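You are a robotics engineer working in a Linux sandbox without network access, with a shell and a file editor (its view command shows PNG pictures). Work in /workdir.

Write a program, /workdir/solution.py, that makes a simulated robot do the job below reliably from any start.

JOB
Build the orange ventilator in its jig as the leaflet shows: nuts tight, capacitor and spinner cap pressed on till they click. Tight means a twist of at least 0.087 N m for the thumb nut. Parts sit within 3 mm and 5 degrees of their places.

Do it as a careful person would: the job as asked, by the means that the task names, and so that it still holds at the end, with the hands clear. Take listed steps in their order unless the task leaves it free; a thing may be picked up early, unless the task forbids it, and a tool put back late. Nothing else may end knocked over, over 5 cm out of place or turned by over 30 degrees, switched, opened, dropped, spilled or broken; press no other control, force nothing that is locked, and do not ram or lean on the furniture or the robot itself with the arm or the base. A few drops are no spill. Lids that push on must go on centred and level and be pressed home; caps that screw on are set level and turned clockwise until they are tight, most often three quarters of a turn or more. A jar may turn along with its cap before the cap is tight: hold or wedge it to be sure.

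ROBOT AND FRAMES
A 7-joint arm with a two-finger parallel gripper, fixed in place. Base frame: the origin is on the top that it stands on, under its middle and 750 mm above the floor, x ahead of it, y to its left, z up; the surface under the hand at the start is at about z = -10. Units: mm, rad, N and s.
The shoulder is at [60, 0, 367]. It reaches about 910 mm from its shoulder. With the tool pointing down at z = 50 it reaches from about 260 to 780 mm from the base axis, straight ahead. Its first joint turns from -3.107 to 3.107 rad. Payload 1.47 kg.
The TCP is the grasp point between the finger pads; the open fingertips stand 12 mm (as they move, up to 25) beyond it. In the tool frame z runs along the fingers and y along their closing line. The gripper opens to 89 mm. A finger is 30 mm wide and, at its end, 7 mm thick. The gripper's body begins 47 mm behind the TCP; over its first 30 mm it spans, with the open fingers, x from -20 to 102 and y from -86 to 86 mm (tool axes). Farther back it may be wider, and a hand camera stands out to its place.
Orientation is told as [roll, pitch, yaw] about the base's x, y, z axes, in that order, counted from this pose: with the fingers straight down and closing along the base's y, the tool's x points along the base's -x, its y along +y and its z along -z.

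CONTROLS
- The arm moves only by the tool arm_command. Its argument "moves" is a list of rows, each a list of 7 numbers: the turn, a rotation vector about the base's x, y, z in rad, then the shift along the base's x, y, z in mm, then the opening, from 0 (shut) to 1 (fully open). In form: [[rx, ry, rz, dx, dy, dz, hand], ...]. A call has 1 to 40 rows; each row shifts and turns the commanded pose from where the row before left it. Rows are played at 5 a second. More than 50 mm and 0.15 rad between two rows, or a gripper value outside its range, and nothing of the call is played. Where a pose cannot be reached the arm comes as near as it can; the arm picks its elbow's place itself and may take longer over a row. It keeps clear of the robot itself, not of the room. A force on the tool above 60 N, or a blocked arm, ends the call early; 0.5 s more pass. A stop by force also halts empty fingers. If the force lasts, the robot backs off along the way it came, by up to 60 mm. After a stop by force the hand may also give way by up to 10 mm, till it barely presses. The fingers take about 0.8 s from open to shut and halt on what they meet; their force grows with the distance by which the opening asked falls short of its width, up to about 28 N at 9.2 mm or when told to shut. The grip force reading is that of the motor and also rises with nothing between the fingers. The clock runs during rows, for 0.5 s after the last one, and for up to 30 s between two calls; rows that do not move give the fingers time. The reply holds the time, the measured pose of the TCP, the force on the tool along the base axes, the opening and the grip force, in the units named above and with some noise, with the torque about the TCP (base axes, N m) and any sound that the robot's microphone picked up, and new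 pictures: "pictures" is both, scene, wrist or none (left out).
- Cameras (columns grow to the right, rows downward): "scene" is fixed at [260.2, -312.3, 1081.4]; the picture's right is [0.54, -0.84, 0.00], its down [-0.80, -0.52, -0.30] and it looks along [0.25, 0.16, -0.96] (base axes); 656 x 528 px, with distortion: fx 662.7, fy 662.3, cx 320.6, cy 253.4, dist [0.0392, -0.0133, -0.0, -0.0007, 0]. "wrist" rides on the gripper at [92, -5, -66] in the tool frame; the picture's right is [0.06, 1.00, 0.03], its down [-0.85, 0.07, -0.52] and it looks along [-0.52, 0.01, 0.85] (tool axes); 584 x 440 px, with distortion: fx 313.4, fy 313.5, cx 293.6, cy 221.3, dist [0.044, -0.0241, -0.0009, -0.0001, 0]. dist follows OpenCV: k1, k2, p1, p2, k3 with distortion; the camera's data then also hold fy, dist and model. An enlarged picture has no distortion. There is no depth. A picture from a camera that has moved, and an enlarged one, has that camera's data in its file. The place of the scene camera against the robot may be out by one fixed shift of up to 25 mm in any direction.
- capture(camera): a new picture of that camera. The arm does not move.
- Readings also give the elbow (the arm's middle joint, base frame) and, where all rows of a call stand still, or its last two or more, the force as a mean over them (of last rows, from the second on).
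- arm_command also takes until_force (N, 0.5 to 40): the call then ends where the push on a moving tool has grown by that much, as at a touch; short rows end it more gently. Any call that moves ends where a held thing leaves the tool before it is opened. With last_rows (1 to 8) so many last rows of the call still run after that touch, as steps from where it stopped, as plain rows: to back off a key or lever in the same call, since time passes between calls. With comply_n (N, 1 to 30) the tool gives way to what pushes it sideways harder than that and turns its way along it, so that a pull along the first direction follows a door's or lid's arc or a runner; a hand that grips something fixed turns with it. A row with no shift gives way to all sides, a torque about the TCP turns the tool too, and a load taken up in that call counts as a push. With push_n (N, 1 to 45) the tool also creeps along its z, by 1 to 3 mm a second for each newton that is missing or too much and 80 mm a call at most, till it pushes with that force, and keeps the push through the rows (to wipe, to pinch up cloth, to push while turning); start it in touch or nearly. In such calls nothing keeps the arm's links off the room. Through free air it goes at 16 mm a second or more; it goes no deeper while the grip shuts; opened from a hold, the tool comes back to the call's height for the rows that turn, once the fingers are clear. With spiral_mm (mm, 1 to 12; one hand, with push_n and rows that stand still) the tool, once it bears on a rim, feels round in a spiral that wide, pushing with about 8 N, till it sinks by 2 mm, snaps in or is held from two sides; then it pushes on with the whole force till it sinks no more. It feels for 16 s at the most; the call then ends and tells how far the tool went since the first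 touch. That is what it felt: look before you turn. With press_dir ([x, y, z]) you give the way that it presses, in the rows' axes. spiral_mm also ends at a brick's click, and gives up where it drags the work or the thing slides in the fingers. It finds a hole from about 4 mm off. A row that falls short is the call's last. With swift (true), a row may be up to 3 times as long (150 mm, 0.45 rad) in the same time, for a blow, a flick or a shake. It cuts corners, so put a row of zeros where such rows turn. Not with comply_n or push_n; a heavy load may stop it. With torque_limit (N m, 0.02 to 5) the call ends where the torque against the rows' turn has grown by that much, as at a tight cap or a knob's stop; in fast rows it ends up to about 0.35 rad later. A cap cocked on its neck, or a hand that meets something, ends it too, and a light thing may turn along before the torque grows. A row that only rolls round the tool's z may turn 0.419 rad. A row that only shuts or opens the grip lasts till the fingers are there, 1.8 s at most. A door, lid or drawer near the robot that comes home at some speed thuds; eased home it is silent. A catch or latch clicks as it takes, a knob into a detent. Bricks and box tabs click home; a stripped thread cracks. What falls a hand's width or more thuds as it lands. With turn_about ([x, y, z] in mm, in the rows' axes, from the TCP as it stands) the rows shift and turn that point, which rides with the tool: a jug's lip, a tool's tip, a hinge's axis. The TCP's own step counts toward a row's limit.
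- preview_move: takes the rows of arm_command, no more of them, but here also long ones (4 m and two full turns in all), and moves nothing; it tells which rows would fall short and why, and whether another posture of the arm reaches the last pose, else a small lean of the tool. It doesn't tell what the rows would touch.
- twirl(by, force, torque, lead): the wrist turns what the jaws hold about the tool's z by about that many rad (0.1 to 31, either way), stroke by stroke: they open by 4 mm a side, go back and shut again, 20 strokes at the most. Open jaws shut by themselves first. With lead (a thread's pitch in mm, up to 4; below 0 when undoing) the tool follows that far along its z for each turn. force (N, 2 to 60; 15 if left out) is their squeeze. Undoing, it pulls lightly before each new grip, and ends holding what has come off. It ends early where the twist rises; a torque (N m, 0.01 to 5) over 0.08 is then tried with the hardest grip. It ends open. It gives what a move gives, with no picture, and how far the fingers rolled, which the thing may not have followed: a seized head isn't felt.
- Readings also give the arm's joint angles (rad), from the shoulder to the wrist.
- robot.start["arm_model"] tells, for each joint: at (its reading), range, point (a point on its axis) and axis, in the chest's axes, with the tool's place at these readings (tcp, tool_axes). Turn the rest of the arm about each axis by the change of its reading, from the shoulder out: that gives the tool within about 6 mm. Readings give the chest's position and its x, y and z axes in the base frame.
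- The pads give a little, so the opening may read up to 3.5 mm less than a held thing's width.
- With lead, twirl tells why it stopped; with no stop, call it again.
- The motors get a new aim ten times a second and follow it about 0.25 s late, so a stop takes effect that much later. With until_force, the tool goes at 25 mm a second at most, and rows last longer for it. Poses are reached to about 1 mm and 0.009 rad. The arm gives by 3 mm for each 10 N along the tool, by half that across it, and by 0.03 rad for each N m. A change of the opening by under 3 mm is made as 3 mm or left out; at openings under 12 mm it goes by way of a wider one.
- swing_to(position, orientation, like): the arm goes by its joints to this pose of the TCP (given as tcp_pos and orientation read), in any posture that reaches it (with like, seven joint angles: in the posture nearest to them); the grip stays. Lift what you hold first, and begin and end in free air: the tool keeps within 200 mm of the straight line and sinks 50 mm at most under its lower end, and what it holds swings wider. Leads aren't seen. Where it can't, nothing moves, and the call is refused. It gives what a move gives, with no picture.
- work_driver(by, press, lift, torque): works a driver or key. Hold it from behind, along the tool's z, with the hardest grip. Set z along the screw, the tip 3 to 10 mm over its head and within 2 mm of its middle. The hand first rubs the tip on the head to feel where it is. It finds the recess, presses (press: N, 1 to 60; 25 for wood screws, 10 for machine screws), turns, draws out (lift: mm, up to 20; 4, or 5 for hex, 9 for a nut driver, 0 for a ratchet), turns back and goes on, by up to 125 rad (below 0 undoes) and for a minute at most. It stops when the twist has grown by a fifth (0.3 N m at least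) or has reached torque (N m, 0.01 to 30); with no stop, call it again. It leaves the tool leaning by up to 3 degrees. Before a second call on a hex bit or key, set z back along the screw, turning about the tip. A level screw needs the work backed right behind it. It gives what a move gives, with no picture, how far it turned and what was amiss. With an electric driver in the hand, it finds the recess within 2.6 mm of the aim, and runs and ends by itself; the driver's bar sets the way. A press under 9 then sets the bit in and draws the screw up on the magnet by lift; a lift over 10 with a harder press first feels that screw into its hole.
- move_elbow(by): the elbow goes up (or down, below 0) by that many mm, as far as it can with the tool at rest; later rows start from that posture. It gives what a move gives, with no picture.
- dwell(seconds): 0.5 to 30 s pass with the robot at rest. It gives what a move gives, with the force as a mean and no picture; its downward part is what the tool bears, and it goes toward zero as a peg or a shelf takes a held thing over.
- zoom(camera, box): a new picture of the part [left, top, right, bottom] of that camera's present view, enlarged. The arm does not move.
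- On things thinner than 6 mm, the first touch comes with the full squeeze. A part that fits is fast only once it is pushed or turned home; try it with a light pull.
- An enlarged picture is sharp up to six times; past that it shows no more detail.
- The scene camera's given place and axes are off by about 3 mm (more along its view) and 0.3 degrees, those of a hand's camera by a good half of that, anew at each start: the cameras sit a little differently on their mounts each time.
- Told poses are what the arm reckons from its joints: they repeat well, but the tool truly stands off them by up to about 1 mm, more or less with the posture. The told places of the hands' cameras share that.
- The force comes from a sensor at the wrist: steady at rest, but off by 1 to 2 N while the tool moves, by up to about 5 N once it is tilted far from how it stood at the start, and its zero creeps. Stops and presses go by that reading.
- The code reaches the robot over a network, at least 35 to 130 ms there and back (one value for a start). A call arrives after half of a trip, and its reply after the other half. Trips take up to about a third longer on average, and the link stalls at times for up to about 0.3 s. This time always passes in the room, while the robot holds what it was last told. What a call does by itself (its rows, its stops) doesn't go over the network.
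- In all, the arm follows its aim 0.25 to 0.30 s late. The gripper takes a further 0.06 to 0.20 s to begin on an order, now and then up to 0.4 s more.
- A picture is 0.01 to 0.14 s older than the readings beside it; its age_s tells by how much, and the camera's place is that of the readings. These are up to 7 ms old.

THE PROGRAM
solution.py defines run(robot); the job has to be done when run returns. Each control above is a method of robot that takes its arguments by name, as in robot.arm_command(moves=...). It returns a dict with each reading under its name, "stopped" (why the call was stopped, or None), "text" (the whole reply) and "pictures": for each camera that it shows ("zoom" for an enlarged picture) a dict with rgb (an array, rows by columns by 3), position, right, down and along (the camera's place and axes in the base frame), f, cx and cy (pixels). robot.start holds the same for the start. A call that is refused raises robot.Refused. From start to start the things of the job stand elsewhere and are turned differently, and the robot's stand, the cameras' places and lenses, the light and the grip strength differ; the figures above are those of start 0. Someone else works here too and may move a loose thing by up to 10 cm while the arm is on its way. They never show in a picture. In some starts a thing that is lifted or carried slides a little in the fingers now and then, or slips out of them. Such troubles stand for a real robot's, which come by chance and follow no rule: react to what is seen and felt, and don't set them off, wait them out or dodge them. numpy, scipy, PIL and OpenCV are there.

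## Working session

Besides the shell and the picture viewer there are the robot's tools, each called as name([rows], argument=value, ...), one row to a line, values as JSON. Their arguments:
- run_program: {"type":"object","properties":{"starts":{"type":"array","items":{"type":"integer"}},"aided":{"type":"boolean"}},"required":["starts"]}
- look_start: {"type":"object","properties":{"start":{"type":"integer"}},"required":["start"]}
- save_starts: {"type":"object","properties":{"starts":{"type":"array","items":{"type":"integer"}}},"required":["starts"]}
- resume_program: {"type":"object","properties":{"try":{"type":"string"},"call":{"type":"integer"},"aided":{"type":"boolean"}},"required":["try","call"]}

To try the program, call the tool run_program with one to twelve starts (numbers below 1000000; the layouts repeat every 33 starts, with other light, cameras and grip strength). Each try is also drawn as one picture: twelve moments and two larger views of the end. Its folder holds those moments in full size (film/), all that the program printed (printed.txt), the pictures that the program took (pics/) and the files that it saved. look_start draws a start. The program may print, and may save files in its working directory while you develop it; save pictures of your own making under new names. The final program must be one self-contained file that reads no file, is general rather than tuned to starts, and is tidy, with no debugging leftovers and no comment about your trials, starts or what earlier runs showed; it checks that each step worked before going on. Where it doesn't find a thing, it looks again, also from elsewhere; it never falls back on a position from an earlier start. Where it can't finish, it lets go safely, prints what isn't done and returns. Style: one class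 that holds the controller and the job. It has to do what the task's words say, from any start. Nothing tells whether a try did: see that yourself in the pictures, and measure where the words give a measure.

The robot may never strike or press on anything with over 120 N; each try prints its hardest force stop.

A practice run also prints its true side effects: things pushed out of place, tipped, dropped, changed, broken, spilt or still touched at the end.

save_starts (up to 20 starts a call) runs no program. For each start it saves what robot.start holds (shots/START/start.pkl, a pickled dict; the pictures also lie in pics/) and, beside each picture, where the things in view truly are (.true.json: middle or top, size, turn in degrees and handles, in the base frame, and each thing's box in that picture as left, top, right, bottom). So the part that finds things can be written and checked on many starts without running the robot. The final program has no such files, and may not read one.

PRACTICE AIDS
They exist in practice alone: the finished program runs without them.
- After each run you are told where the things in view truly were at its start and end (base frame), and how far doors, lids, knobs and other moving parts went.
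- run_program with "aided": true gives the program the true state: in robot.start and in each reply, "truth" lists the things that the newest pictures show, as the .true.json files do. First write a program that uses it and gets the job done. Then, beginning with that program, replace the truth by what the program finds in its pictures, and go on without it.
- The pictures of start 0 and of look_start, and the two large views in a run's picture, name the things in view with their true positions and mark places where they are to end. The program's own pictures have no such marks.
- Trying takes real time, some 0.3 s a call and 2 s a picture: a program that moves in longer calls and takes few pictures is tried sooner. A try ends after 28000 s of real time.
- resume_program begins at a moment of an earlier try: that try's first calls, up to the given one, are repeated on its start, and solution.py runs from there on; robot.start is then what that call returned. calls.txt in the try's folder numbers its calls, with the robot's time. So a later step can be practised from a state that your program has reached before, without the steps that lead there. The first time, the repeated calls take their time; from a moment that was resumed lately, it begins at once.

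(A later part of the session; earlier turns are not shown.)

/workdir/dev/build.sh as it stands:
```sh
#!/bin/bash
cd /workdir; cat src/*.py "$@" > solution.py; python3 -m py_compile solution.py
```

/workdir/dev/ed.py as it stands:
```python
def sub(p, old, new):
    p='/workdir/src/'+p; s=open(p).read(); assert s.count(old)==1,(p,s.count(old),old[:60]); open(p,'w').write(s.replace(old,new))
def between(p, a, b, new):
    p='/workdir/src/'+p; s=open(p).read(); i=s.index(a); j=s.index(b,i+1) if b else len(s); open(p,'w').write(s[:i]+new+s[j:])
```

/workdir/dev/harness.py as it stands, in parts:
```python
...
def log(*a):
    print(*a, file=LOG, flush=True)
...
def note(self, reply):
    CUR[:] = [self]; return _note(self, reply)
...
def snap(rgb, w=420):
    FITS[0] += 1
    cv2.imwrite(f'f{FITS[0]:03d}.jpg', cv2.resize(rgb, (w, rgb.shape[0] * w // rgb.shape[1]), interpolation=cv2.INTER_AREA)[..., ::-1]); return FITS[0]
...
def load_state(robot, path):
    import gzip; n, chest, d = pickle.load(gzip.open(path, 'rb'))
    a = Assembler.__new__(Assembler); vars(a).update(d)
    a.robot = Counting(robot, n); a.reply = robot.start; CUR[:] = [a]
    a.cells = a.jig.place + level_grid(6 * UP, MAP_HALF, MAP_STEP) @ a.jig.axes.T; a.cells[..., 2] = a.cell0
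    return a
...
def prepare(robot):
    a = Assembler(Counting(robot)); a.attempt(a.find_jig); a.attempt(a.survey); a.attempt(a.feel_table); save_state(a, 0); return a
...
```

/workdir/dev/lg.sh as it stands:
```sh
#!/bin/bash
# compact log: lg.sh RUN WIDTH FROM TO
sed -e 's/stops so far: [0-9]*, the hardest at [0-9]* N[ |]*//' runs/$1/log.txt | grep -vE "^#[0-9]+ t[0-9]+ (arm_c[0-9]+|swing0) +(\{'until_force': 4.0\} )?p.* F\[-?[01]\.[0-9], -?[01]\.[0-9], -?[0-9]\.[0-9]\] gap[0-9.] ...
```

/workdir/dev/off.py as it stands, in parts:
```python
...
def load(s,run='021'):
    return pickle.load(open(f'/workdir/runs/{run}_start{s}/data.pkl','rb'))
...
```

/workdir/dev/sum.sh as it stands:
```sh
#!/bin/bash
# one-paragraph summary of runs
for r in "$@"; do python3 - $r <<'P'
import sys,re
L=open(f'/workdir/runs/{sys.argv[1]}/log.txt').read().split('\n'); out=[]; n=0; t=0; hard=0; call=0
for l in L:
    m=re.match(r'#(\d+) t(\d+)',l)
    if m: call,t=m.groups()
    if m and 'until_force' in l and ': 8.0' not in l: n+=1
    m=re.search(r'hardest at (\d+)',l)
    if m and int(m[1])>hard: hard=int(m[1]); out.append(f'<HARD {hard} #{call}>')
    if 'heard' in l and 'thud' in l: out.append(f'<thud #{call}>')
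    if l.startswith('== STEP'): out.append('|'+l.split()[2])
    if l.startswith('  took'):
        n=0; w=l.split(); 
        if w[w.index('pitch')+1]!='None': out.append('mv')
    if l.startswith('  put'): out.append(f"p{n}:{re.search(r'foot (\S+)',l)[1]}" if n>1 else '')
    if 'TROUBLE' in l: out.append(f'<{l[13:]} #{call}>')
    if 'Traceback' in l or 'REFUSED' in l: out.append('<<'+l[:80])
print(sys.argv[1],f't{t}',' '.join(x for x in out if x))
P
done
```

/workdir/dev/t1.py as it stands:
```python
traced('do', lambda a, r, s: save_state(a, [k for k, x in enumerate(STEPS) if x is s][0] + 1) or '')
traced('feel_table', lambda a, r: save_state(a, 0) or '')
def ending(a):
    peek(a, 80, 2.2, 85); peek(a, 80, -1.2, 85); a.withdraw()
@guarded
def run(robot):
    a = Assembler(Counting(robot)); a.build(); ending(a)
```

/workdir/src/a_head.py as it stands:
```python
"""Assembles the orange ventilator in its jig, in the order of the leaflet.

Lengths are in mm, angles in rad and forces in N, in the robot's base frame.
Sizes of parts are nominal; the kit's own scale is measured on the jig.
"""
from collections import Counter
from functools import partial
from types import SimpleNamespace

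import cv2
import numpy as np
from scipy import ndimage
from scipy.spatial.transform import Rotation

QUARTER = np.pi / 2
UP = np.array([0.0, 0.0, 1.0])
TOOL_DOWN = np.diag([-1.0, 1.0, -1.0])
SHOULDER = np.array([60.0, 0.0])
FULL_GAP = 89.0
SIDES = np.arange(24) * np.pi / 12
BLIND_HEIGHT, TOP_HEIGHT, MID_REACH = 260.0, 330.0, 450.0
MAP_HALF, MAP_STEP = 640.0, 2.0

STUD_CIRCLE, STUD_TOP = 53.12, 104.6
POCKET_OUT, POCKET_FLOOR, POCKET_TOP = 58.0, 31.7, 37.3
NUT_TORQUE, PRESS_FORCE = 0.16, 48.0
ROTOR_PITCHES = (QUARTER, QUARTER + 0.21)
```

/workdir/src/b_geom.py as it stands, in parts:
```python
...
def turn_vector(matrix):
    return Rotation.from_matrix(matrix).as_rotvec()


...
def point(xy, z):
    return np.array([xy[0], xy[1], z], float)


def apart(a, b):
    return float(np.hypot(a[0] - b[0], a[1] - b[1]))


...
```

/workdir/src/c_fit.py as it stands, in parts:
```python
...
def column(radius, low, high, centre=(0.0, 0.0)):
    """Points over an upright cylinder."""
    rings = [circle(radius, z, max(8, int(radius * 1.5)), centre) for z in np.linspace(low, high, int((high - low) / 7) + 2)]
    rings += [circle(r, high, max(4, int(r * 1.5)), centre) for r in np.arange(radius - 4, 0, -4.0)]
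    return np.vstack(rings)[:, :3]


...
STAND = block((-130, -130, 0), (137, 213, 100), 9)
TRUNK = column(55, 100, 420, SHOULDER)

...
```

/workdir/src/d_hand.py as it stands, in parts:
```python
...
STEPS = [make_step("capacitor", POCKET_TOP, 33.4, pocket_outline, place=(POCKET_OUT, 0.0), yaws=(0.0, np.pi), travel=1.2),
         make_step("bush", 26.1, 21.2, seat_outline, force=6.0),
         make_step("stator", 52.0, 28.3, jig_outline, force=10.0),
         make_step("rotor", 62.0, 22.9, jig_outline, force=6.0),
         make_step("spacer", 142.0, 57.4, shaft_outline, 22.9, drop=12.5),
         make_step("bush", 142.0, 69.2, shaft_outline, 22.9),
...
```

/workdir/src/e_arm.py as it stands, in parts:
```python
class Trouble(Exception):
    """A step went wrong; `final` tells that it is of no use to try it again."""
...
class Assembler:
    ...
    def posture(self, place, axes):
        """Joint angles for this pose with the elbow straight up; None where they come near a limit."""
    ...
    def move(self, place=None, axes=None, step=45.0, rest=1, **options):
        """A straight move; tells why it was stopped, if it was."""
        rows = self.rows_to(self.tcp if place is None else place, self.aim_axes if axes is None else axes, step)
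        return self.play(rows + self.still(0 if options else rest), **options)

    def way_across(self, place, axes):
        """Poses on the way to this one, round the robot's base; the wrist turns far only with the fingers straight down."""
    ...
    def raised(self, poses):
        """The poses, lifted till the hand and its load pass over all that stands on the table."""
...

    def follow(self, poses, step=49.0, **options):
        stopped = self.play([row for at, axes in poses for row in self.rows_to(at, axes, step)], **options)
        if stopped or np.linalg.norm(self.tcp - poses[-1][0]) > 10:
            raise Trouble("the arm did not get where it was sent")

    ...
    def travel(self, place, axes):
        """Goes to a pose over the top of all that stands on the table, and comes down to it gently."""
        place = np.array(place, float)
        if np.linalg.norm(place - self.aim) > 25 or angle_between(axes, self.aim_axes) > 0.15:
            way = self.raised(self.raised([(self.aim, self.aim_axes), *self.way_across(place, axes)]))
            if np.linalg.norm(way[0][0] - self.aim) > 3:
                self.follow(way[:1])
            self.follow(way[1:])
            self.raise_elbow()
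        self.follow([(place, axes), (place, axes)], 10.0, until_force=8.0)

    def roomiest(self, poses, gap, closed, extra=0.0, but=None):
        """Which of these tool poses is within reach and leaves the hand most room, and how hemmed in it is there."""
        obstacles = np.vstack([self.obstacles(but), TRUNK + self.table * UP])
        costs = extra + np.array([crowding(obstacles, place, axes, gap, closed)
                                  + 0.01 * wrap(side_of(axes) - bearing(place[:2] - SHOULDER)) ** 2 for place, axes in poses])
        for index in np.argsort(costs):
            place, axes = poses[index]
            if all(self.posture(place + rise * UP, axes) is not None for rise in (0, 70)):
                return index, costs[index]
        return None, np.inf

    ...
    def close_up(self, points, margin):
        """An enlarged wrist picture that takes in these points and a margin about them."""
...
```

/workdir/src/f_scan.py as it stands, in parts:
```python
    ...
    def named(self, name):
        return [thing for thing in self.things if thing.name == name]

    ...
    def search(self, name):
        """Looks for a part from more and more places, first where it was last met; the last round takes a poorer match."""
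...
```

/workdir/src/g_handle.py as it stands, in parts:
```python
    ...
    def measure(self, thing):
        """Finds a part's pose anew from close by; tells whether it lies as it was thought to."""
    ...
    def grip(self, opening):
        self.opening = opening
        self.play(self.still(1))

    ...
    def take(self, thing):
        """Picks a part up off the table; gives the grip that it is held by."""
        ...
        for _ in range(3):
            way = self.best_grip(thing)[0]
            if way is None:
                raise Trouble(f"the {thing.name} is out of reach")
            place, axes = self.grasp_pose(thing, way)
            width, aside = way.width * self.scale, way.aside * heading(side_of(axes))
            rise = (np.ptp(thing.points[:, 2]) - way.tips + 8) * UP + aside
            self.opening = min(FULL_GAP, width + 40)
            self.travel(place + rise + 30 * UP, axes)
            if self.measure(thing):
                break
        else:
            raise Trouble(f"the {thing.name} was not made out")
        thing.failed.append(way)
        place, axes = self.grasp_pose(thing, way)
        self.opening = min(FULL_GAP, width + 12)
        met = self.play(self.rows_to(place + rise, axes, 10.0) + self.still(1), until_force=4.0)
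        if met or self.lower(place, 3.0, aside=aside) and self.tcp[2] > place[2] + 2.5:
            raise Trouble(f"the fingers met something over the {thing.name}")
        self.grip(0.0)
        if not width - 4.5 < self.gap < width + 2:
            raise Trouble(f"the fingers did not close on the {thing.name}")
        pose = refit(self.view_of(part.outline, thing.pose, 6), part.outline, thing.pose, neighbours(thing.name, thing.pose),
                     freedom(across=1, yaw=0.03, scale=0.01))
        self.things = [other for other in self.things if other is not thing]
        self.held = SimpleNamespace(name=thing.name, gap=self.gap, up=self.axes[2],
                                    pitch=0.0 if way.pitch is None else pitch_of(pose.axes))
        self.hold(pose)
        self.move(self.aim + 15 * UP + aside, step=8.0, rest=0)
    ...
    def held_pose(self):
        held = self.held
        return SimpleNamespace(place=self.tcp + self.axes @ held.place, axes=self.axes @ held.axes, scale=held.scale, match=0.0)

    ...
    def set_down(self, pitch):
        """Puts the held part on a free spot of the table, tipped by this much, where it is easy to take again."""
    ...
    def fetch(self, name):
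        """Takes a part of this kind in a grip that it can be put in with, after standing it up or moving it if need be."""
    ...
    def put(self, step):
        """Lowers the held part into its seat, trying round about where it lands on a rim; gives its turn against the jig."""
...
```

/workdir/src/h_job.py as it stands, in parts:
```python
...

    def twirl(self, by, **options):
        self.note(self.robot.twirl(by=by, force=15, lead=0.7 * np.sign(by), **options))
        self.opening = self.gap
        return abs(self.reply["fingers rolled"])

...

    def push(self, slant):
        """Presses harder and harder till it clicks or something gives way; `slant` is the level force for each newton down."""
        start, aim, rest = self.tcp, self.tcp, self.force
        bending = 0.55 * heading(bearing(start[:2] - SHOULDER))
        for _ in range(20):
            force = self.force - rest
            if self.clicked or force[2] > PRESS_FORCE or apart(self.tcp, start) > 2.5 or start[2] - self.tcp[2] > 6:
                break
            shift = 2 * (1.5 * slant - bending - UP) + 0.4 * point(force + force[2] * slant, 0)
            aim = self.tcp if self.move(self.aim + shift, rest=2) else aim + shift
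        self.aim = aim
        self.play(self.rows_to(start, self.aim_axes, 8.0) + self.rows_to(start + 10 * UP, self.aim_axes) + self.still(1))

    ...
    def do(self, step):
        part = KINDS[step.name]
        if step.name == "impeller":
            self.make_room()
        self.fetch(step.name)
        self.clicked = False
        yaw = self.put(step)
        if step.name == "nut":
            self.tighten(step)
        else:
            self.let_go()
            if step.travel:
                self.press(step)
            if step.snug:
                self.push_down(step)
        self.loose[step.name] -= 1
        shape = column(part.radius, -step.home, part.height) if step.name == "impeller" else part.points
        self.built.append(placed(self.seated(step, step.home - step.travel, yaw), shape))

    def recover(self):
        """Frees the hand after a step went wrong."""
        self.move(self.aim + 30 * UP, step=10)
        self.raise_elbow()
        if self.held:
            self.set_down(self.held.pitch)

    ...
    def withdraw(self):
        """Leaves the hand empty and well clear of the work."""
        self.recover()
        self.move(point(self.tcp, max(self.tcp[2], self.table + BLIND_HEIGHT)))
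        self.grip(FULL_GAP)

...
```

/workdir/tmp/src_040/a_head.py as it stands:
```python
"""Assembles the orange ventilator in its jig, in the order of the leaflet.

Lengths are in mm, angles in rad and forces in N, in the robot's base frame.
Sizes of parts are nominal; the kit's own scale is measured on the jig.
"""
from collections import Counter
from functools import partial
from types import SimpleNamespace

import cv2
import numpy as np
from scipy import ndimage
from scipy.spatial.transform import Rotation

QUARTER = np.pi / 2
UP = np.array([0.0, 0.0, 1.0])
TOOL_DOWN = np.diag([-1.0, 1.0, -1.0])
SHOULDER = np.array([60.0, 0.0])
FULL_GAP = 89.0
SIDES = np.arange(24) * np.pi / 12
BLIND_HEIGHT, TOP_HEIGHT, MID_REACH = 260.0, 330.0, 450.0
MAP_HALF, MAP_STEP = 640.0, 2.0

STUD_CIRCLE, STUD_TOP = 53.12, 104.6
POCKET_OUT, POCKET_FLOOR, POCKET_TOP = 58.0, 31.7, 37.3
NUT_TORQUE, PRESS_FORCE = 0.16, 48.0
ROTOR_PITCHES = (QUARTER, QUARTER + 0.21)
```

```bash
cd /workdir && cat > tmp/e.py <<'E'
exec(open('dev/ed.py').read())
sub('c_fit.py','TRUNK = column(55, 100, 420, SHOULDER)','TRUNK = np.vstack([column(85, 100, 260, SHOULDER), column(60, 260, 440, SHOULDER)])')
sub('e_arm.py','''    def follow(self, poses''','''    def way_to(self, place, axes):
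        """The poses from over the hand to over this place; lifting them can move them aside, so it is done twice."""
        return self.raised(self.raised([(self.aim, self.aim_axes), *self.way_across(place, axes)]))

    def clear_of_robot(self, place, axes):
        """Whether the arm gets to this pose without meeting its own body."""
        if apart(place, SHOULDER) > 340:
            return True
        way = self.way_to(place, axes)
        way = way[::len(way) // 34 + 1] + [(at, axes) for at in np.linspace(way[-1][0], place, 5)]
        rows = [[*turn_vector(next_axes @ last_axes.T), *(at - last), 0.6]
                for (last, last_axes), (at, next_axes) in zip([(self.aim, self.aim_axes)] + way, way)]
        return "fall short" not in self.robot.preview_move(moves=np.array(rows).tolist())["text"]

    def follow(self, poses''')
sub('e_arm.py','way = self.raised(self.raised([(self.aim, self.aim_axes), *self.way_across(place, axes)]))\n            if','way = self.way_to(place, axes)\n            if')
sub('e_arm.py','''            if all(self.posture(place + rise * UP, axes) is not None for rise in (0, 70)):
''','''            if all(self.posture(place + rise * UP, axes) is not None for rise in (0, 70)) and self.clear_of_robot(place, axes):
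''')
sub('g_handle.py','''            self.travel(place + rise + 30 * UP, axes)
            if self.measure(thing):
                break
        else:
            raise Trouble(f"the {thing.name} was not made out")
        thing.failed.append(way)
''','''            thing.failed.append(way)
            self.travel(place + rise + 30 * UP, axes)
            if self.measure(thing):
                break
            thing.failed.pop()
        else:
            raise Trouble(f"the {thing.name} was not made out")
''')
sub('../dev/harness.py',"            else:\n                extra","            elif name == 'preview_move': log(f'#{s.n} preview', r['text'][-130:])\n            else:\n                extra")
E
python3 tmp/e.py; python3 -c "
import pickle;o=pickle.load(open('runs/042_start0/prev.pkl','rb'));print(set(t for *_,t in o if 'row ' not in t[:30]))"
cat > dev/t2.py <<'E'
@guarded
def run(robot):
    a = load_state(robot, '/workdir/runs/041_start11/state_12.pkl'); a.aim_axes = np.eye(3); a.note(robot.start); a.opening = a.gap
    for k in range(2):
        a.twirl(31, torque=NUT_TORQUE)
    for k in range(4):
        a.twirl(-31)
        if a.reply['stopped']: break
    log(a.reply['text'])
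    a.move(a.aim + 10 * UP, step=2, until_force=3)
    snap(a.close_up(a.tcp - 20 * UP, 30).rgb)
E
dev/build.sh dev/harness.py dev/t2.py
```

```text
set()
```

resume_program(try="041_start11", call=547, aided=true)

```text
start 11: the program ran to its end; ended at 1300 s after 5 calls; force stops 0; side effects: none; picture: runs/043_start11/film.png
truly, at the start (base frame, mm): bronze bush middle [275.0, -627.0, 3.0], turned -104.0 degrees; bronze bush middle [450.0, -116.0, 3.0], turned 32.0 degrees; wound stator middle [291.0, -207.0, 14.0], turned -139.0 degrees; motor rotor middle [462.0, -97.0, 17.0], turned -91.0 degrees; nylon spacer middle [176.0, -622.0, 2.0], turned 31.0 degrees; front shell middle [415.0, -213.0, 19.0], turned -70.0 degrees; black grommet middle [141.0, -462.0, 1.0], turned -153.0 degrees; black grommet middle [218.0, -451.0, 1.0], turned 179.0 degrees; black grommet middle [278.0, -488.0, 1.0], turned 65.0 degrees; black grommet middle [101.0, -479.0, 1.0], turned -149.0 degrees; fan impeller middle [376.0, -537.0, 7.0], turned 102.0 degrees; thumb nut middle [426.0, -399.0, 2.0], turned 50.0 degrees; thumb nut middle [18.0, -612.0, 2.0], turned -112.0 degrees; thumb nut middle [103.0, -168.0, 2.0], turned 102.0 degrees; thumb nut middle [102.0, -393.0, 2.0], turned -171.0 degrees; run capacitor middle [223.0, -71.0, 5.0], turned 89.0 degrees
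truly, at the end (base frame, mm): bronze bush middle [305.0, -371.0, 24.0], turned -109.0 degrees; bronze bush middle [450.0, -116.0, 3.0], turned 32.0 degrees; wound stator middle [306.0, -371.0, 43.0], turned -94.0 degrees; motor rotor middle [278.0, -357.0, 75.0], turned -59.0 degrees; nylon spacer middle [176.0, -622.0, 2.0], turned 31.0 degrees; front shell middle [415.0, -213.0, 19.0], turned -70.0 degrees; black grommet middle [342.0, -331.0, 35.0], turned -67.0 degrees; black grommet middle [269.0, -410.0, 35.0], turned -58.0 degrees; black grommet middle [398.0, -692.0, 3.0], turned -94.0 degrees; black grommet middle [101.0, -479.0, 1.0], turned -149.0 degrees; fan impeller middle [376.0, -537.0, 7.0], turned 102.0 degrees; thumb nut middle [344.0, -407.0, 97.0], turned 17.0 degrees; thumb nut middle [18.0, -612.0, 2.0], turned -112.0 degrees; thumb nut middle [268.0, -409.0, 97.0], turned -118.0 degrees; thumb nut middle [102.0, -393.0, 2.0], turned -171.0 degrees; run capacitor middle [498.0, 33.0, 8.0], turned -87.0 degrees
```

```bash
cd /workdir && cut -c1-330 runs/043_start11/log.txt | grep -v truth; python3 -c "
import pickle;o=pickle.load(open('runs/042_start0/prev.pkl','rb'));print(set(t for *_,t in o if 'would fall' not in t[:30]))"
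```

```text
#524 t1294 twirl0 {'by': 31, 'force': 15, 'lead': np.float64(0.7), 'torque': 0.16} p[336.4, -400.8, 141.9] e[-3.1,1.7,-2.4] r[28,-39,2328] F[-0.1, 0.9, 0.9] gap0.0 gf22.3 q3=-0.2 fingers rolled: 7.645 | strokes: 3 | stopped: the grip shut on nothing
#525 t1296 twirl0 {'by': 31, 'force': 15, 'lead': np.float64(0.7), 'torque': 0.16} p[336.4, -400.8, 141.9] e[0.0,0.0,0.0] r[0,0,0] F[0.0, 1.0, 0.9] gap0.0 gf22.4 q3=-0.2 fingers rolled: 0.0 | strokes: 0 | stopped: the jaws are shut, and hold nothing
#526 t1298 twirl0 {'by': -31, 'force': 15, 'lead': np.float64(-0.7)} p[336.4, -400.8, 141.9] e[0.0,0.0,0.0] r[0,0,0] F[0.0, 0.9, 0.9] gap0.0 gf23.2 q3=-0.2 fingers rolled: 0.0 | strokes: 0 | stopped: the jaws are shut, and hold nothing
time: 1297.9
tcp_pos: [336.4, -400.8, 141.9]
orientation: [0.011, -0.004, 1.597]
wrist_force: [0.0, 0.9, 0.9]
mean force: [-0.06, 0.95, 0.84]
ft_torque: [-0.14, 0.0, 0.01]
finger_gap: 0.0
grip_force: 23.2
joint angles: [-0.749, 0.365, -0.216, 2.166, 0.119, 0.632, 0.496]
elbow: [163.8, -112.0, 623.0]
chest position: [0.1, -0.1, 366.9]
chest axes: [[1.0, 0.0, 0.0], [0.0, 1.0, 0.0], [0.0, 0.0, 1.0]]
fingers rolled: 0.0
strokes: 0
stopped: the jaws are shut, and hold nothing
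#527 t1300 arm_c5 {'until_force': 3} p[336.5, -400.7, 151.5] e[0.1,0.1,-0.4] r[0,0,0] F[-0.2, 0.8, 0.7] gap0.0 gf22.6 q3=-0.2 
{'every row is in reach'}
```

```bash
cd /workdir && cat > tmp/e.py <<'E'
exec(open('dev/ed.py').read())
sub('a_head.py','from collections import Counter','import re\nfrom collections import Counter')
sub('a_head.py','NUT_TORQUE, PRESS_FORCE = 0.16, 48.0','NUT_TIGHT, NUT_TORQUE, PRESS_FORCE = 0.087, 0.16, 48.0')
between('h_job.py','    def twirl(','    def push(','''    def twirl(self, sign, **options):
        """Turns the nut between the fingers on (1) or off (-1); gives how far they rolled and the twist that stopped them."""
        text = self.note(self.robot.twirl(by=31 * sign, force=15, lead=0.7 * sign, **options))["text"]
        self.opening = self.gap
        if self.gap < 5:
            self.last_met["nut"] = point(self.tcp, self.table)
            raise Trouble("a nut fell off its stud")
        slipping = re.search(r"at about ([\\d.]+) N m", text)
        return self.reply["fingers rolled"], float(slipping[1]) if slipping else NUT_TORQUE * ("rose to the torque" in text)

    def tighten(self):
        """Runs the nut in the fingers down its stud till it is tight; takes it off again if it binds too soon."""
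        middle, nut, total = self.held_pose().place, self.held, 0.0
        self.held = None
        if apart(middle, self.tcp) > 1.0:
            self.grip(nut.gap + 8)
            self.move(point(middle, self.tcp[2]))
        for _ in range(5):
            rolled, twist = self.twirl(1, torque=NUT_TORQUE)
            total += rolled
            if twist > 1.4 * NUT_TIGHT:
                break
        if total > 20 and twist >= NUT_TIGHT:
            self.move(self.aim + 25 * UP, step=10.0, rest=0)
            return
        for _ in range(4):
            self.twirl(-1)
            if self.gap < nut.gap + 3:
                self.opening, self.held = 0.0, nut
                raise Trouble("a nut does not run down its stud")
        raise Trouble("a nut sticks on its stud", final=True)

''')
sub('h_job.py','self.tighten(step)','self.tighten()')
E
python3 tmp/e.py
cat > dev/t2.py <<'E'
@guarded
def run(robot):
    a = prepare(robot); a.fetch('nut'); a.put(STEPS[11]); nut = a.held; a.held = None
    log(a.twirl(1, torque=NUT_TORQUE))
    for k in range(4):
        log(a.twirl(-1))
        if a.gap < nut.gap + 3: break
    a.opening, a.held = 0.0, nut
    a.recover()
    for t in sorted(a.named('nut'), key=lambda t: apart(t.pose.place, SHOULDER))[:1]:
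        a.set_down(a.take(t).pitch or 0.0)
    a.withdraw()
E
dev/build.sh dev/harness.py dev/t2.py
```

```text
(no output)
```

run_program(starts=[11], aided=true)

```text
start 11: the program ran to its end; ended at 357 s after 120 calls; force stops 0; side effects: none; picture: runs/044_start11/film.png
truly, at the start (base frame, mm): bronze bush middle [275.0, -627.0, 3.0], turned -104.0 degrees; bronze bush middle [450.0, -116.0, 3.0], turned 32.0 degrees; wound stator middle [291.0, -207.0, 14.0], turned -139.0 degrees; motor rotor middle [462.0, -97.0, 17.0], turned -91.0 degrees; nylon spacer middle [176.0, -622.0, 2.0], turned 31.0 degrees; front shell middle [415.0, -213.0, 19.0], turned -70.0 degrees; black grommet middle [141.0, -462.0, 1.0], turned -153.0 degrees; black grommet middle [218.0, -451.0, 1.0], turned 179.0 degrees; black grommet middle [278.0, -488.0, 1.0], turned 65.0 degrees; black grommet middle [101.0, -479.0, 1.0], turned -149.0 degrees; fan impeller middle [376.0, -537.0, 7.0], turned 102.0 degrees; thumb nut middle [426.0, -399.0, 2.0], turned 50.0 degrees; thumb nut middle [18.0, -612.0, 2.0], turned -112.0 degrees; thumb nut middle [103.0, -168.0, 2.0], turned 102.0 degrees; thumb nut middle [102.0, -393.0, 2.0], turned -171.0 degrees; run capacitor middle [223.0, -71.0, 5.0], turned 89.0 degrees
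truly, at the end (base frame, mm): bronze bush middle [275.0, -627.0, 3.0], turned -104.0 degrees; bronze bush middle [450.0, -116.0, 3.0], turned 32.0 degrees; wound stator middle [291.0, -207.0, 14.0], turned -139.0 degrees; motor rotor middle [462.0, -97.0, 17.0], turned -91.0 degrees; nylon spacer middle [176.0, -622.0, 2.0], turned 31.0 degrees; front shell middle [415.0, -213.0, 19.0], turned -70.0 degrees; black grommet middle [141.0, -462.0, 1.0], turned -153.0 degrees; black grommet middle [218.0, -451.0, 1.0], turned 179.0 degrees; black grommet middle [278.0, -488.0, 1.0], turned 65.0 degrees; black grommet middle [101.0, -479.0, 1.0], turned -149.0 degrees; fan impeller middle [376.0, -537.0, 7.0], turned 102.0 degrees; thumb nut middle [426.0, -399.0, 2.0], turned 50.0 degrees; thumb nut middle [18.0, -612.0, 2.0], turned -112.0 degrees; thumb nut middle [361.0, 13.0, 2.0], turned -177.0 degrees; thumb nut middle [102.0, -393.0, 2.0], turned -171.0 degrees; run capacitor middle [223.0, -71.0, 5.0], turned 89.0 degrees
 recent call last):
  File "solution.py", line 1735, in run
    f(robot)
    ~^^^^^^^
  File "solution.py", line 1763, in run
    a.set_down(a.take(t).pitch or 0.0)
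               ~~~~~~^^^
  File "solution.py", line 1700, in g
    r = f(self, *a, **k)
  File "solution.py", line 1334, in take
    if self.measure(thing):
       ~~~~~~~~~~~~^^^^^^^
  File "solution.py", line 1305, in measure
    raise Trouble(f"the {thing.name} is not where it was")
<run_path>.Trouble: the nut is not where it was
```

```bash
cd /workdir && dev/lg.sh 044_start11 240 "put nut" NEVER
```

```text
put nut foot 97.1 (home 98.2) aside [ 0.55 -0.6 ]
#102 t228 twirl0 {'by': 31,'force': 15,'lead': 0.7,'torque': 0.16} p[268.4,-407.2,120.2] e[1.0,2.1,-1.8] F[0.2,0.4,0.7] gap25.2 q3=-1.0 fingers rolled: 19.199 | strokes: 7
(19.199,0.0)
#103 t295 twirl0 {'by': -31,'force': 15,'lead': -0.7} p[267.7,-408.4,123.3] e[-0.7,-1.2,3.1] F[0.1,0.4,0.6] gap25.2 fingers rolled: -17.977 | strokes: 6
(-17.977,0.0)
#104 t313 twirl0 {'by': -31,'force': 15,'lead': -0.7} p[266.7,-408.2,128.5] e[-1.0,0.2,5.2] F[0.3,0.4,0.3] gap16.0 q3=0.7 fingers rolled: -4.538 | strokes: 2 | stopped: it has come off its thread and is still held
(-4.538,0.0)
#110 t339 c13 {uf8.0} p[418.2,42.6,42.3] e[0.2,0.2,0.0] F[0.3,0.5,0.4] gap16.0 
f11 check_load nut m0.53 [ 0.06 -0.01 -0.92] T [ 0.7 -1. 0.4] tilt 1
#113 t343 c8 {uf2.5} p[418.7,42.5,26.2] e[0.8,0.1,6.0] F[0.5,0.2,0.6] gap16.0 st 8: F
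#119 t357 c10 {uf8.0} p[418.2,43.0,71.4] e[0.1,0.2,0.5] F[0.4,0.5,0.6] gap57.1 
f12 measure nut m0.00 [0. 0. 0.] T [-57.1 -29.8 0.5]
!! TROUBLE the nut is not where it was
Traceback (most recent call last):
File "solution.py",line 1735,in run
f(robot)
~^^^^^^^
File "solution.py",line 1763,in run
a.set_down(a.take(t).pitch or 0.0)
~~~~~~^^^
File "solution.py",line 1700,in g
r = f(self,*a,**k)
File "solution.py",line 1334,in take
if self.measure(thing):
~~~~~~~~~~~~^^^^^^^
File "solution.py",line 1305,in measure
raise Trouble(f"the {thing.name} is not where it was")
<run_path>.Trouble: the nut is not where it was
```

```bash
cd /workdir && dev/build.sh dev/harness.py dev/t1.py
```

```text
(no output)
```

run_program(starts=[10,11,15,16,17,19], aided=true)

```text
start 10: the program ran to its end; ended at 1680 s after 672 calls; force stops 0; side effects: none; picture: runs/045_start10/film.png
truly, at the start (base frame, mm): bronze bush middle [579.0, 360.0, -2.0], turned 135.0 degrees; bronze bush middle [484.0, -39.0, -2.0], turned 112.0 degrees; wound stator middle [567.0, 169.0, 9.0], turned -119.0 degrees; motor rotor middle [379.0, 300.0, 50.0], turned 32.0 degrees; nylon spacer middle [390.0, 23.0, -3.0], turned -7.0 degrees; front shell middle [670.0, 118.0, 14.0], turned -134.0 degrees; black grommet middle [366.0, 105.0, -4.0], turned 34.0 degrees; black grommet middle [779.0, 244.0, -4.0], turned 46.0 degrees; black grommet middle [589.0, 12.0, -4.0], turned 139.0 degrees; fan impeller middle [361.0, -122.0, 2.0], turned -150.0 degrees; thumb nut middle [273.0, -44.0, -2.0], turned -116.0 degrees; thumb nut middle [398.0, 203.0, -2.0], turned 77.0 degrees; thumb nut middle [339.0, 13.0, -2.0], turned -51.0 degrees; thumb nut middle [513.0, 295.0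, -2.0], turned -149.0 degrees; run capacitor middle [542.0, -43.0, 0.0], turned -83.0 degrees; spinner cap middle [475.0, 402.0, 2.0], turned -87.0 degrees
truly, at the end (base frame, mm): wound stator middle [471.0, 80.0, 37.0], turned -176.0 degrees; front shell middle [471.0, 80.0, 63.0], turned 138.0 degrees; black grommet middle [474.0, 28.0, 78.0], turned -123.0 degrees; black grommet middle [523.0, 83.0, 78.0], turned 82.0 degrees; fan impeller middle [465.0, 83.0, 111.0], turned -148.0 degrees; thumb nut middle [523.0, 83.0, 88.0], turned -42.0 degrees; thumb nut middle [474.0, 28.0, 88.0], turned 79.0 degrees; thumb nut middle [419.0, 77.0, 88.0], turned -99.0 degrees; run capacitor middle [429.0, 117.0, 35.0], turned 48.0 degrees; spinner cap middle [471.0, 80.0, 132.0], turned -112.0 degrees; rear shell middle [463.0, 86.0, 48.0], turned -132.0 degrees; leaflet middle [689.0, -116.0, 135.0], turned -132.0 degrees; ring choke middle [219.0, -190.0, -1.0], turned -120.0 degrees
Trying again: the bush slipped out of the fingers.
Trying again: the nut slipped out of the fingers.
The ventilator is built.

start 11: the program ran to its end; ended at 1584 s after 644 calls; force stops 0; side effects: none; picture: runs/045_start11/film.png
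truly, at the start (base frame, mm): bronze bush middle [275.0, -627.0, 3.0], turned -104.0 degrees; bronze bush middle [450.0, -116.0, 3.0], turned 32.0 degrees; wound stator middle [291.0, -207.0, 14.0], turned -139.0 degrees; motor rotor middle [462.0, -97.0, 17.0], turned -91.0 degrees; nylon spacer middle [176.0, -622.0, 2.0], turned 31.0 degrees; front shell middle [415.0, -213.0, 19.0], turned -70.0 degrees; black grommet middle [141.0, -462.0, 1.0], turned -153.0 degrees; black grommet middle [218.0, -451.0, 1.0], turned 179.0 degrees; black grommet middle [278.0, -488.0, 1.0], turned 65.0 degrees; black grommet middle [101.0, -479.0, 1.0], turned -149.0 degrees; fan impeller middle [376.0, -537.0, 7.0], turned 102.0 degrees; thumb nut middle [426.0, -399.0, 2.0], turned 50.0 degrees; thumb nut middle [18.0, -612.0, 2.0], turned -112.0 degrees; thumb nut middle [103.0, -168.0, 2.0], turned 102.0 degrees; thumb nut middle [102.0, -393.0, 2.0], turned -171.0 degrees; run capacitor middle [223.0, -71.0, 5.0], turned 89.0 degrees
truly, at the end (base frame, mm): wound stator middle [305.0, -370.0, 43.0], turned -91.0 degrees; motor rotor middle [304.0, -370.0, 79.0], turned 58.0 degrees; front shell middle [304.0, -370.0, 70.0], turned -89.0 degrees; black grommet middle [266.0, -332.0, 85.0], turned -76.0 degrees; black grommet middle [268.0, -408.0, 85.0], turned -16.0 degrees; fan impeller middle [304.0, -363.0, 119.0], turned 147.0 degrees; thumb nut middle [267.0, -408.0, 96.0], turned 55.0 degrees; run capacitor middle [246.0, -371.0, 41.0], turned 91.0 degrees; spinner cap middle [304.0, -370.0, 141.0], turned 178.0 degrees; rear shell middle [294.0, -370.0, 54.0], turned -89.0 degrees; leaflet middle [598.0, -363.0, 137.0], turned -88.0 degrees; ring choke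 middle [303.0, -738.0, 3.0], turned -135.0 degrees
Trying again: the grommet is not where it was.
Trying again: the arm did not get where it was sent.
The ventilator is built.

start 15: the program ran to its end; ended at 1467 s after 616 calls; force stops 0; side effects: none; picture: runs/045_start15/film.png
truly, at the start (base frame, mm): bronze bush middle [412.0, 177.0, 5.0], turned -102.0 degrees; bronze bush middle [268.0, 215.0, 5.0], turned 60.0 degrees; wound stator middle [412.0, 314.0, 17.0], turned 55.0 degrees; motor rotor middle [551.0, 430.0, 59.0], turned 2.0 degrees; nylon spacer middle [482.0, 364.0, 4.0], turned -162.0 degrees; front shell middle [707.0, 305.0, 22.0], turned -39.0 degrees; black grommet middle [458.0, 203.0, 3.0], turned 43.0 degrees; black grommet middle [260.0, 139.0, 3.0], turned 166.0 degrees; black grommet middle [613.0, 454.0, 3.0], turned -89.0 degrees; black grommet middle [521.0, 346.0, 3.0], turned 103.0 degrees; fan impeller middle [504.0, -3.0, 9.0], turned 61.0 degrees; thumb nut middle [704.0, 117.0, 5.0], turned -62.0 degrees; thumb nut middle [653.0, 434.0, 5.0], turned -60.0 degrees; thumb nut middle [318.0, 240.0, 5.0], turned -147.0 degrees; thumb nut middle [642.0, 348.0, 5.0], turned 120.0 degrees; run capacitor middle [382.0, 140.0, 7.0], turned -117.0 degrees
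truly, at the end (base frame, mm): front shell middle [584.0, 224.0, 72.0], turned -41.0 degrees; black grommet middle [636.0, 228.0, 87.0], turned -118.0 degrees; black grommet middle [531.0, 221.0, 87.0], turned -86.0 degrees; black grommet middle [580.0, 277.0, 87.0], turned 107.0 degrees; fan impeller middle [585.0, 231.0, 121.0], turned 140.0 degrees; thumb nut middle [530.0, 220.0, 98.0], turned -60.0 degrees; thumb nut middle [579.0, 277.0, 98.0], turned 5.0 degrees; run capacitor middle [539.0, 262.0, 44.0], turned 49.0 degrees; spinner cap middle [584.0, 224.0, 143.0], turned -162.0 degrees; rear shell middle [576.0, 231.0, 57.0], turned -131.0 degrees; leaflet middle [805.0, 32.0, 136.0], turned -131.0 degrees
Trying again: the fingers did not close on the bush.
The ventilator is built.

start 16: the program ran to its end; ended at 1397 s after 552 calls; force stops 0; side effects: none; picture: runs/045_start16/film.png
truly, at the start (base frame, mm): bronze bush middle [275.0, 77.0, 1.0], turned 9.0 degrees; bronze bush middle [404.0, -232.0, 1.0], turned -151.0 degrees; wound stator middle [238.0, -52.0, 12.0], turned 136.0 degrees; motor rotor middle [361.0, -69.0, 53.0], turned -61.0 degrees; nylon spacer middle [340.0, -214.0, 0.0], turned 9.0 degrees; front shell middle [419.0, 39.0, 17.0], turned -33.0 degrees; black grommet middle [580.0, -6.0, -1.0], turned -177.0 degrees; black grommet middle [592.0, -40.0, -1.0], turned -34.0 degrees; black grommet middle [416.0, -134.0, -1.0], turned 22.0 degrees; black grommet middle [539.0, -466.0, -1.0], turned -85.0 degrees; fan impeller middle [683.0, -209.0, 5.0], turned 63.0 degrees; thumb nut middle [438.0, -264.0, 0.0], turned 33.0 degrees; thumb nut middle [424.0, -320.0, 0.0], turned 161.0 degrees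; thumb nut middle [469.0, -221.0, 0.0], turned 83.0 degrees; thumb nut middle [568.0, -397.0, 0.0], turned 111.0 degrees; run capacitor middle [252.0, 232.0, 3.0], turned -172.0 degrees
truly, at the end (base frame, mm): wound stator middle [499.0, -84.0, 40.0], turned 150.0 degrees; front shell middle [499.0, -84.0, 66.0], turned -135.0 degrees; black grommet middle [447.0, -84.0, 80.0], turned 127.0 degrees; black grommet middle [551.0, -84.0, 80.0], turned -39.0 degrees; fan impeller middle [504.0, -88.0, 114.0], turned 16.0 degrees; thumb nut middle [551.0, -84.0, 91.0], turned -43.0 degrees; thumb nut middle [447.0, -84.0, 91.0], turned -19.0 degrees; thumb nut middle [499.0, -32.0, 91.0], turned 56.0 degrees; run capacitor middle [459.0, -124.0, 38.0], turned 135.0 degrees; spinner cap middle [499.0, -84.0, 135.0], turned 91.0 degrees; rear shell middle [492.0, -91.0, 51.0], turned -45.0 degrees; leaflet middle [705.0, 124.0, 134.0], turned -45.0 degrees; ring choke middle [711.0, -365.0, 1.0], turned -15.0 degrees
The ventilator is built.

start 17: the program ran to its end; ended at 2601 s after 1375 calls; force stops 0; side effects: none; picture: runs/045_start17/film.png
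truly, at the start (base frame, mm): bronze bush middle [515.0, 53.0, 5.0], turned -176.0 degrees; bronze bush middle [396.0, 96.0, 5.0], turned -6.0 degrees; wound stator middle [293.0, 290.0, 17.0], turned 115.0 degrees; motor rotor middle [272.0, 129.0, 60.0], turned -155.0 degrees; nylon spacer middle [554.0, 205.0, 4.0], turned 130.0 degrees; front shell middle [323.0, 400.0, 22.0], turned -29.0 degrees; black grommet middle [611.0, 227.0, 3.0], turned -53.0 degrees; black grommet middle [340.0, 180.0, 3.0], turned -174.0 degrees; black grommet middle [603.0, 167.0, 3.0], turned 8.0 degrees; black grommet middle [693.0, 126.0, 3.0], turned 122.0 degrees; fan impeller middle [662.0, 344.0, 9.0], turned 0.0 degrees; thumb nut middle [631.0, 145.0, 5.0], turned 99.0 degrees; thumb nut middle [439.0, 150.0, 5.0], turned 179.0 degrees; thumb nut middle [506.0, 131.0, 5.0], turned 170.0 degrees; thumb nut middle [165.0, 303.0, 5.0], turned 79.0 degrees; run capacitor middle [60.0, 283.0, 7.0], turned 33.0 degrees
truly, at the end (base frame, mm): wound stator middle [453.0, 295.0, 46.0], turned 161.0 degrees; motor rotor middle [453.0, 296.0, 83.0], turned -154.0 degrees; front shell middle [453.0, 296.0, 74.0], turned -89.0 degrees; black grommet middle [493.0, 258.0, 89.0], turned -67.0 degrees; fan impeller middle [456.0, 289.0, 124.0], turned -14.0 degrees; thumb nut middle [492.0, 257.0, 100.0], turned 69.0 degrees; thumb nut middle [413.0, 334.0, 101.0], turned -147.0 degrees; run capacitor middle [454.0, 236.0, 44.0], turned -179.0 degrees; spinner cap middle [163.0, 501.0, 10.0], turned -134.0 degrees; rear shell middle [453.0, 285.0, 58.0], turned 1.0 degrees; leaflet middle [495.0, 588.0, 127.0], turned 1.0 degrees; ring choke middle [799.0, 251.0, 6.0], turned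 20.0 degrees
Trying again: the nut slipped out of the fingers.
Trying again: the cap could not be taken as it has to be.
Trying again: the cap could not be taken as it has to be.
Trying again: the cap could not be taken as it has to be.
Trying again: the cap could not be taken as it has to be.
Trying again: the cap could not be taken as it has to be.
Trying again: the cap could not be taken as it has to be.
Trying again: the cap could not be taken as it has to be.
Stopped: the cap could not be taken as it has to be. Not done: cap.

start 19: the program ran to its end; ended at 1826 s after 961 calls; force stops 0; side effects: none; picture: runs/045_start19/film.png
truly, at the start (base frame, mm): bronze bush middle [668.0, 21.0, 5.0], turned -18.0 degrees; bronze bush middle [492.0, 35.0, 5.0], turned -133.0 degrees; wound stator middle [374.0, 220.0, 17.0], turned -16.0 degrees; motor rotor middle [192.0, 316.0, 60.0], turned -170.0 degrees; nylon spacer middle [390.0, 38.0, 4.0], turned 0.0 degrees; front shell middle [230.0, 166.0, 22.0], turned 56.0 degrees; black grommet middle [448.0, 309.0, 3.0], turned 77.0 degrees; black grommet middle [642.0, 123.0, 3.0], turned -71.0 degrees; black grommet middle [567.0, 299.0, 3.0], turned 141.0 degrees; black grommet middle [563.0, 139.0, 3.0], turned 55.0 degrees; fan impeller middle [783.0, 275.0, 9.0], turned 168.0 degrees; thumb nut middle [320.0, 358.0, 5.0], turned 74.0 degrees; thumb nut middle [457.0, 75.0, 5.0], turned -7.0 degrees; thumb nut middle [594.0, -16.0, 5.0], turned 125.0 degrees; thumb nut middle [481.0, 358.0, 5.0], turned 139.0 degrees; run capacitor middle [374.0, 300.0, 7.0], turned 26.0 degrees
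truly, at the end (base frame, mm): wound stator middle [485.0, 222.0, 46.0], turned -21.0 degrees; motor rotor middle [486.0, 222.0, 83.0], turned -52.0 degrees; front shell middle [486.0, 223.0, 74.0], turned -6.0 degrees; black grommet middle [519.0, 181.0, 89.0], turned -5.0 degrees; black grommet middle [527.0, 257.0, 89.0], turned -48.0 degrees; black grommet middle [443.0, 189.0, 89.0], turned 136.0 degrees; black grommet middle [451.0, 265.0, 89.0], turned 57.0 degrees; fan impeller middle [783.0, 275.0, 9.0], turned 168.0 degrees; thumb nut middle [527.0, 257.0, 100.0], turned 47.0 degrees; thumb nut middle [450.0, 73.0, 7.0], turned -12.0 degrees; thumb nut middle [519.0, 180.0, 100.0], turned 118.0 degrees; thumb nut middle [451.0, 265.0, 100.0], turned 157.0 degrees; run capacitor middle [479.0, 164.0, 44.0], turned 173.0 degrees; spinner cap middle [607.0, 243.0, 10.0], turned -95.0 degrees; rear shell middle [484.0, 212.0, 58.0], turned -6.0 degrees; leaflet middle [517.0, 515.0, 127.0], turned -6.0 degrees
Trying again: the rotor slipped out of the fingers.
Trying again: the rotor does not go into its seat.
Trying again: the rotor slipped out of the fingers.
Trying again: the nut slipped out of the fingers.
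Trying again: the nut is not where it was.
Trying again: the nut is not where it was.
Trying again: the nut is not where it was.
Stopped: no nut was found. Not done: nut, impeller, cap.
```

```bash
cd /workdir; dev/sum.sh $(ls runs | grep ^045)
```

```text
045_start10 t1680 |0 mv mv |1 |2 |3 |4 |5 <the bush slipped out of the fingers #235> |5 |6 |7 |8 <<#311 swing_to REFUSED it found no way there; nothing moved mv |9 |10 mv |11 |12 |13 mv |14 <thud #520> <the nut slipped out of the fingers #520> |14 mv mv |15 p2:115.0 |16
045_start11 t1584 |0 mv mv |1 |2 <<#158 swing_to REFUSED it found no way there; nothing moved |3 mv |4 |5 |6 p2:50.5 |7 p4:83.7 |8 <the grommet is not where it was #372> |8 |9 |10 p2:83.4 |11 <the arm did not get where it was sent #450> |11 |12 p2:96.5 |13 p2:96.8 |14 mv p2:96.8 |15 |16
045_start15 t1467 |0 mv mv p2:35.6 |1 <the fingers did not close on the bush #151> |1 |2 |3 p3:22.5 |4 |5 |6 p2:49.8 |7 |8 |9 |10 |11 |12 |13 mv p2:96.4 |14 p2:96.3 |15 |16
045_start16 t1397 |0 mv mv |1 |2 mv |3 |4 |5 |6 p2:49.7 |7 |8 |9 p2:82.8 |10 |11 |12 |13 |14 p2:96.6 |15 p2:117.3 |16
045_start17 t2600 |0 mv mv mv |1 |2 |3 |4 |5 |6 p2:50.2 |7 |8 |9 |10 |11 p2:98.3 |12 <the nut slipped out of the fingers #420> |12 |13 |14 mv p2:97.9 |15 |16 mv mv mv mv mv mv <the cap could not be taken as it has to be #702> |16 mv mv mv mv mv mv <the cap could not be taken as it has to be #796> |16 mv mv mv mv mv mv <the cap could not be taken as it has to be #889> |16 mv mv mv mv mv mv <the cap could not be taken as it has to be #982> |16 mv mv mv mv mv mv <the cap could not be taken as it has to be #1079> |16 mv mv mv mv mv mv <the cap could not be taken as it has to be #1172> |16 mv mv mv mv mv mv <the cap could not be taken as it has to be #1267> |16 mv mv mv mv mv mv <the cap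 could not be taken as it has to be #1362>
045_start19 t1826 |0 mv mv |1 |2 |3 <thud #193> <the rotor slipped out of the fingers #193> |3 mv <the rotor does not go into its seat #273> <the rotor slipped out of the fingers #280> |3 |4 |5 |6 p2:49.8 |7 mv |8 |9 |10 mv |11 |12 p3:96.3 |13 |14 <the nut slipped out of the fingers #598> |14 <the nut is not where it was #648> |14 <the nut is not where it was #699> |14 <the nut is not where it was #812> |14 <no nut was found #945>
```

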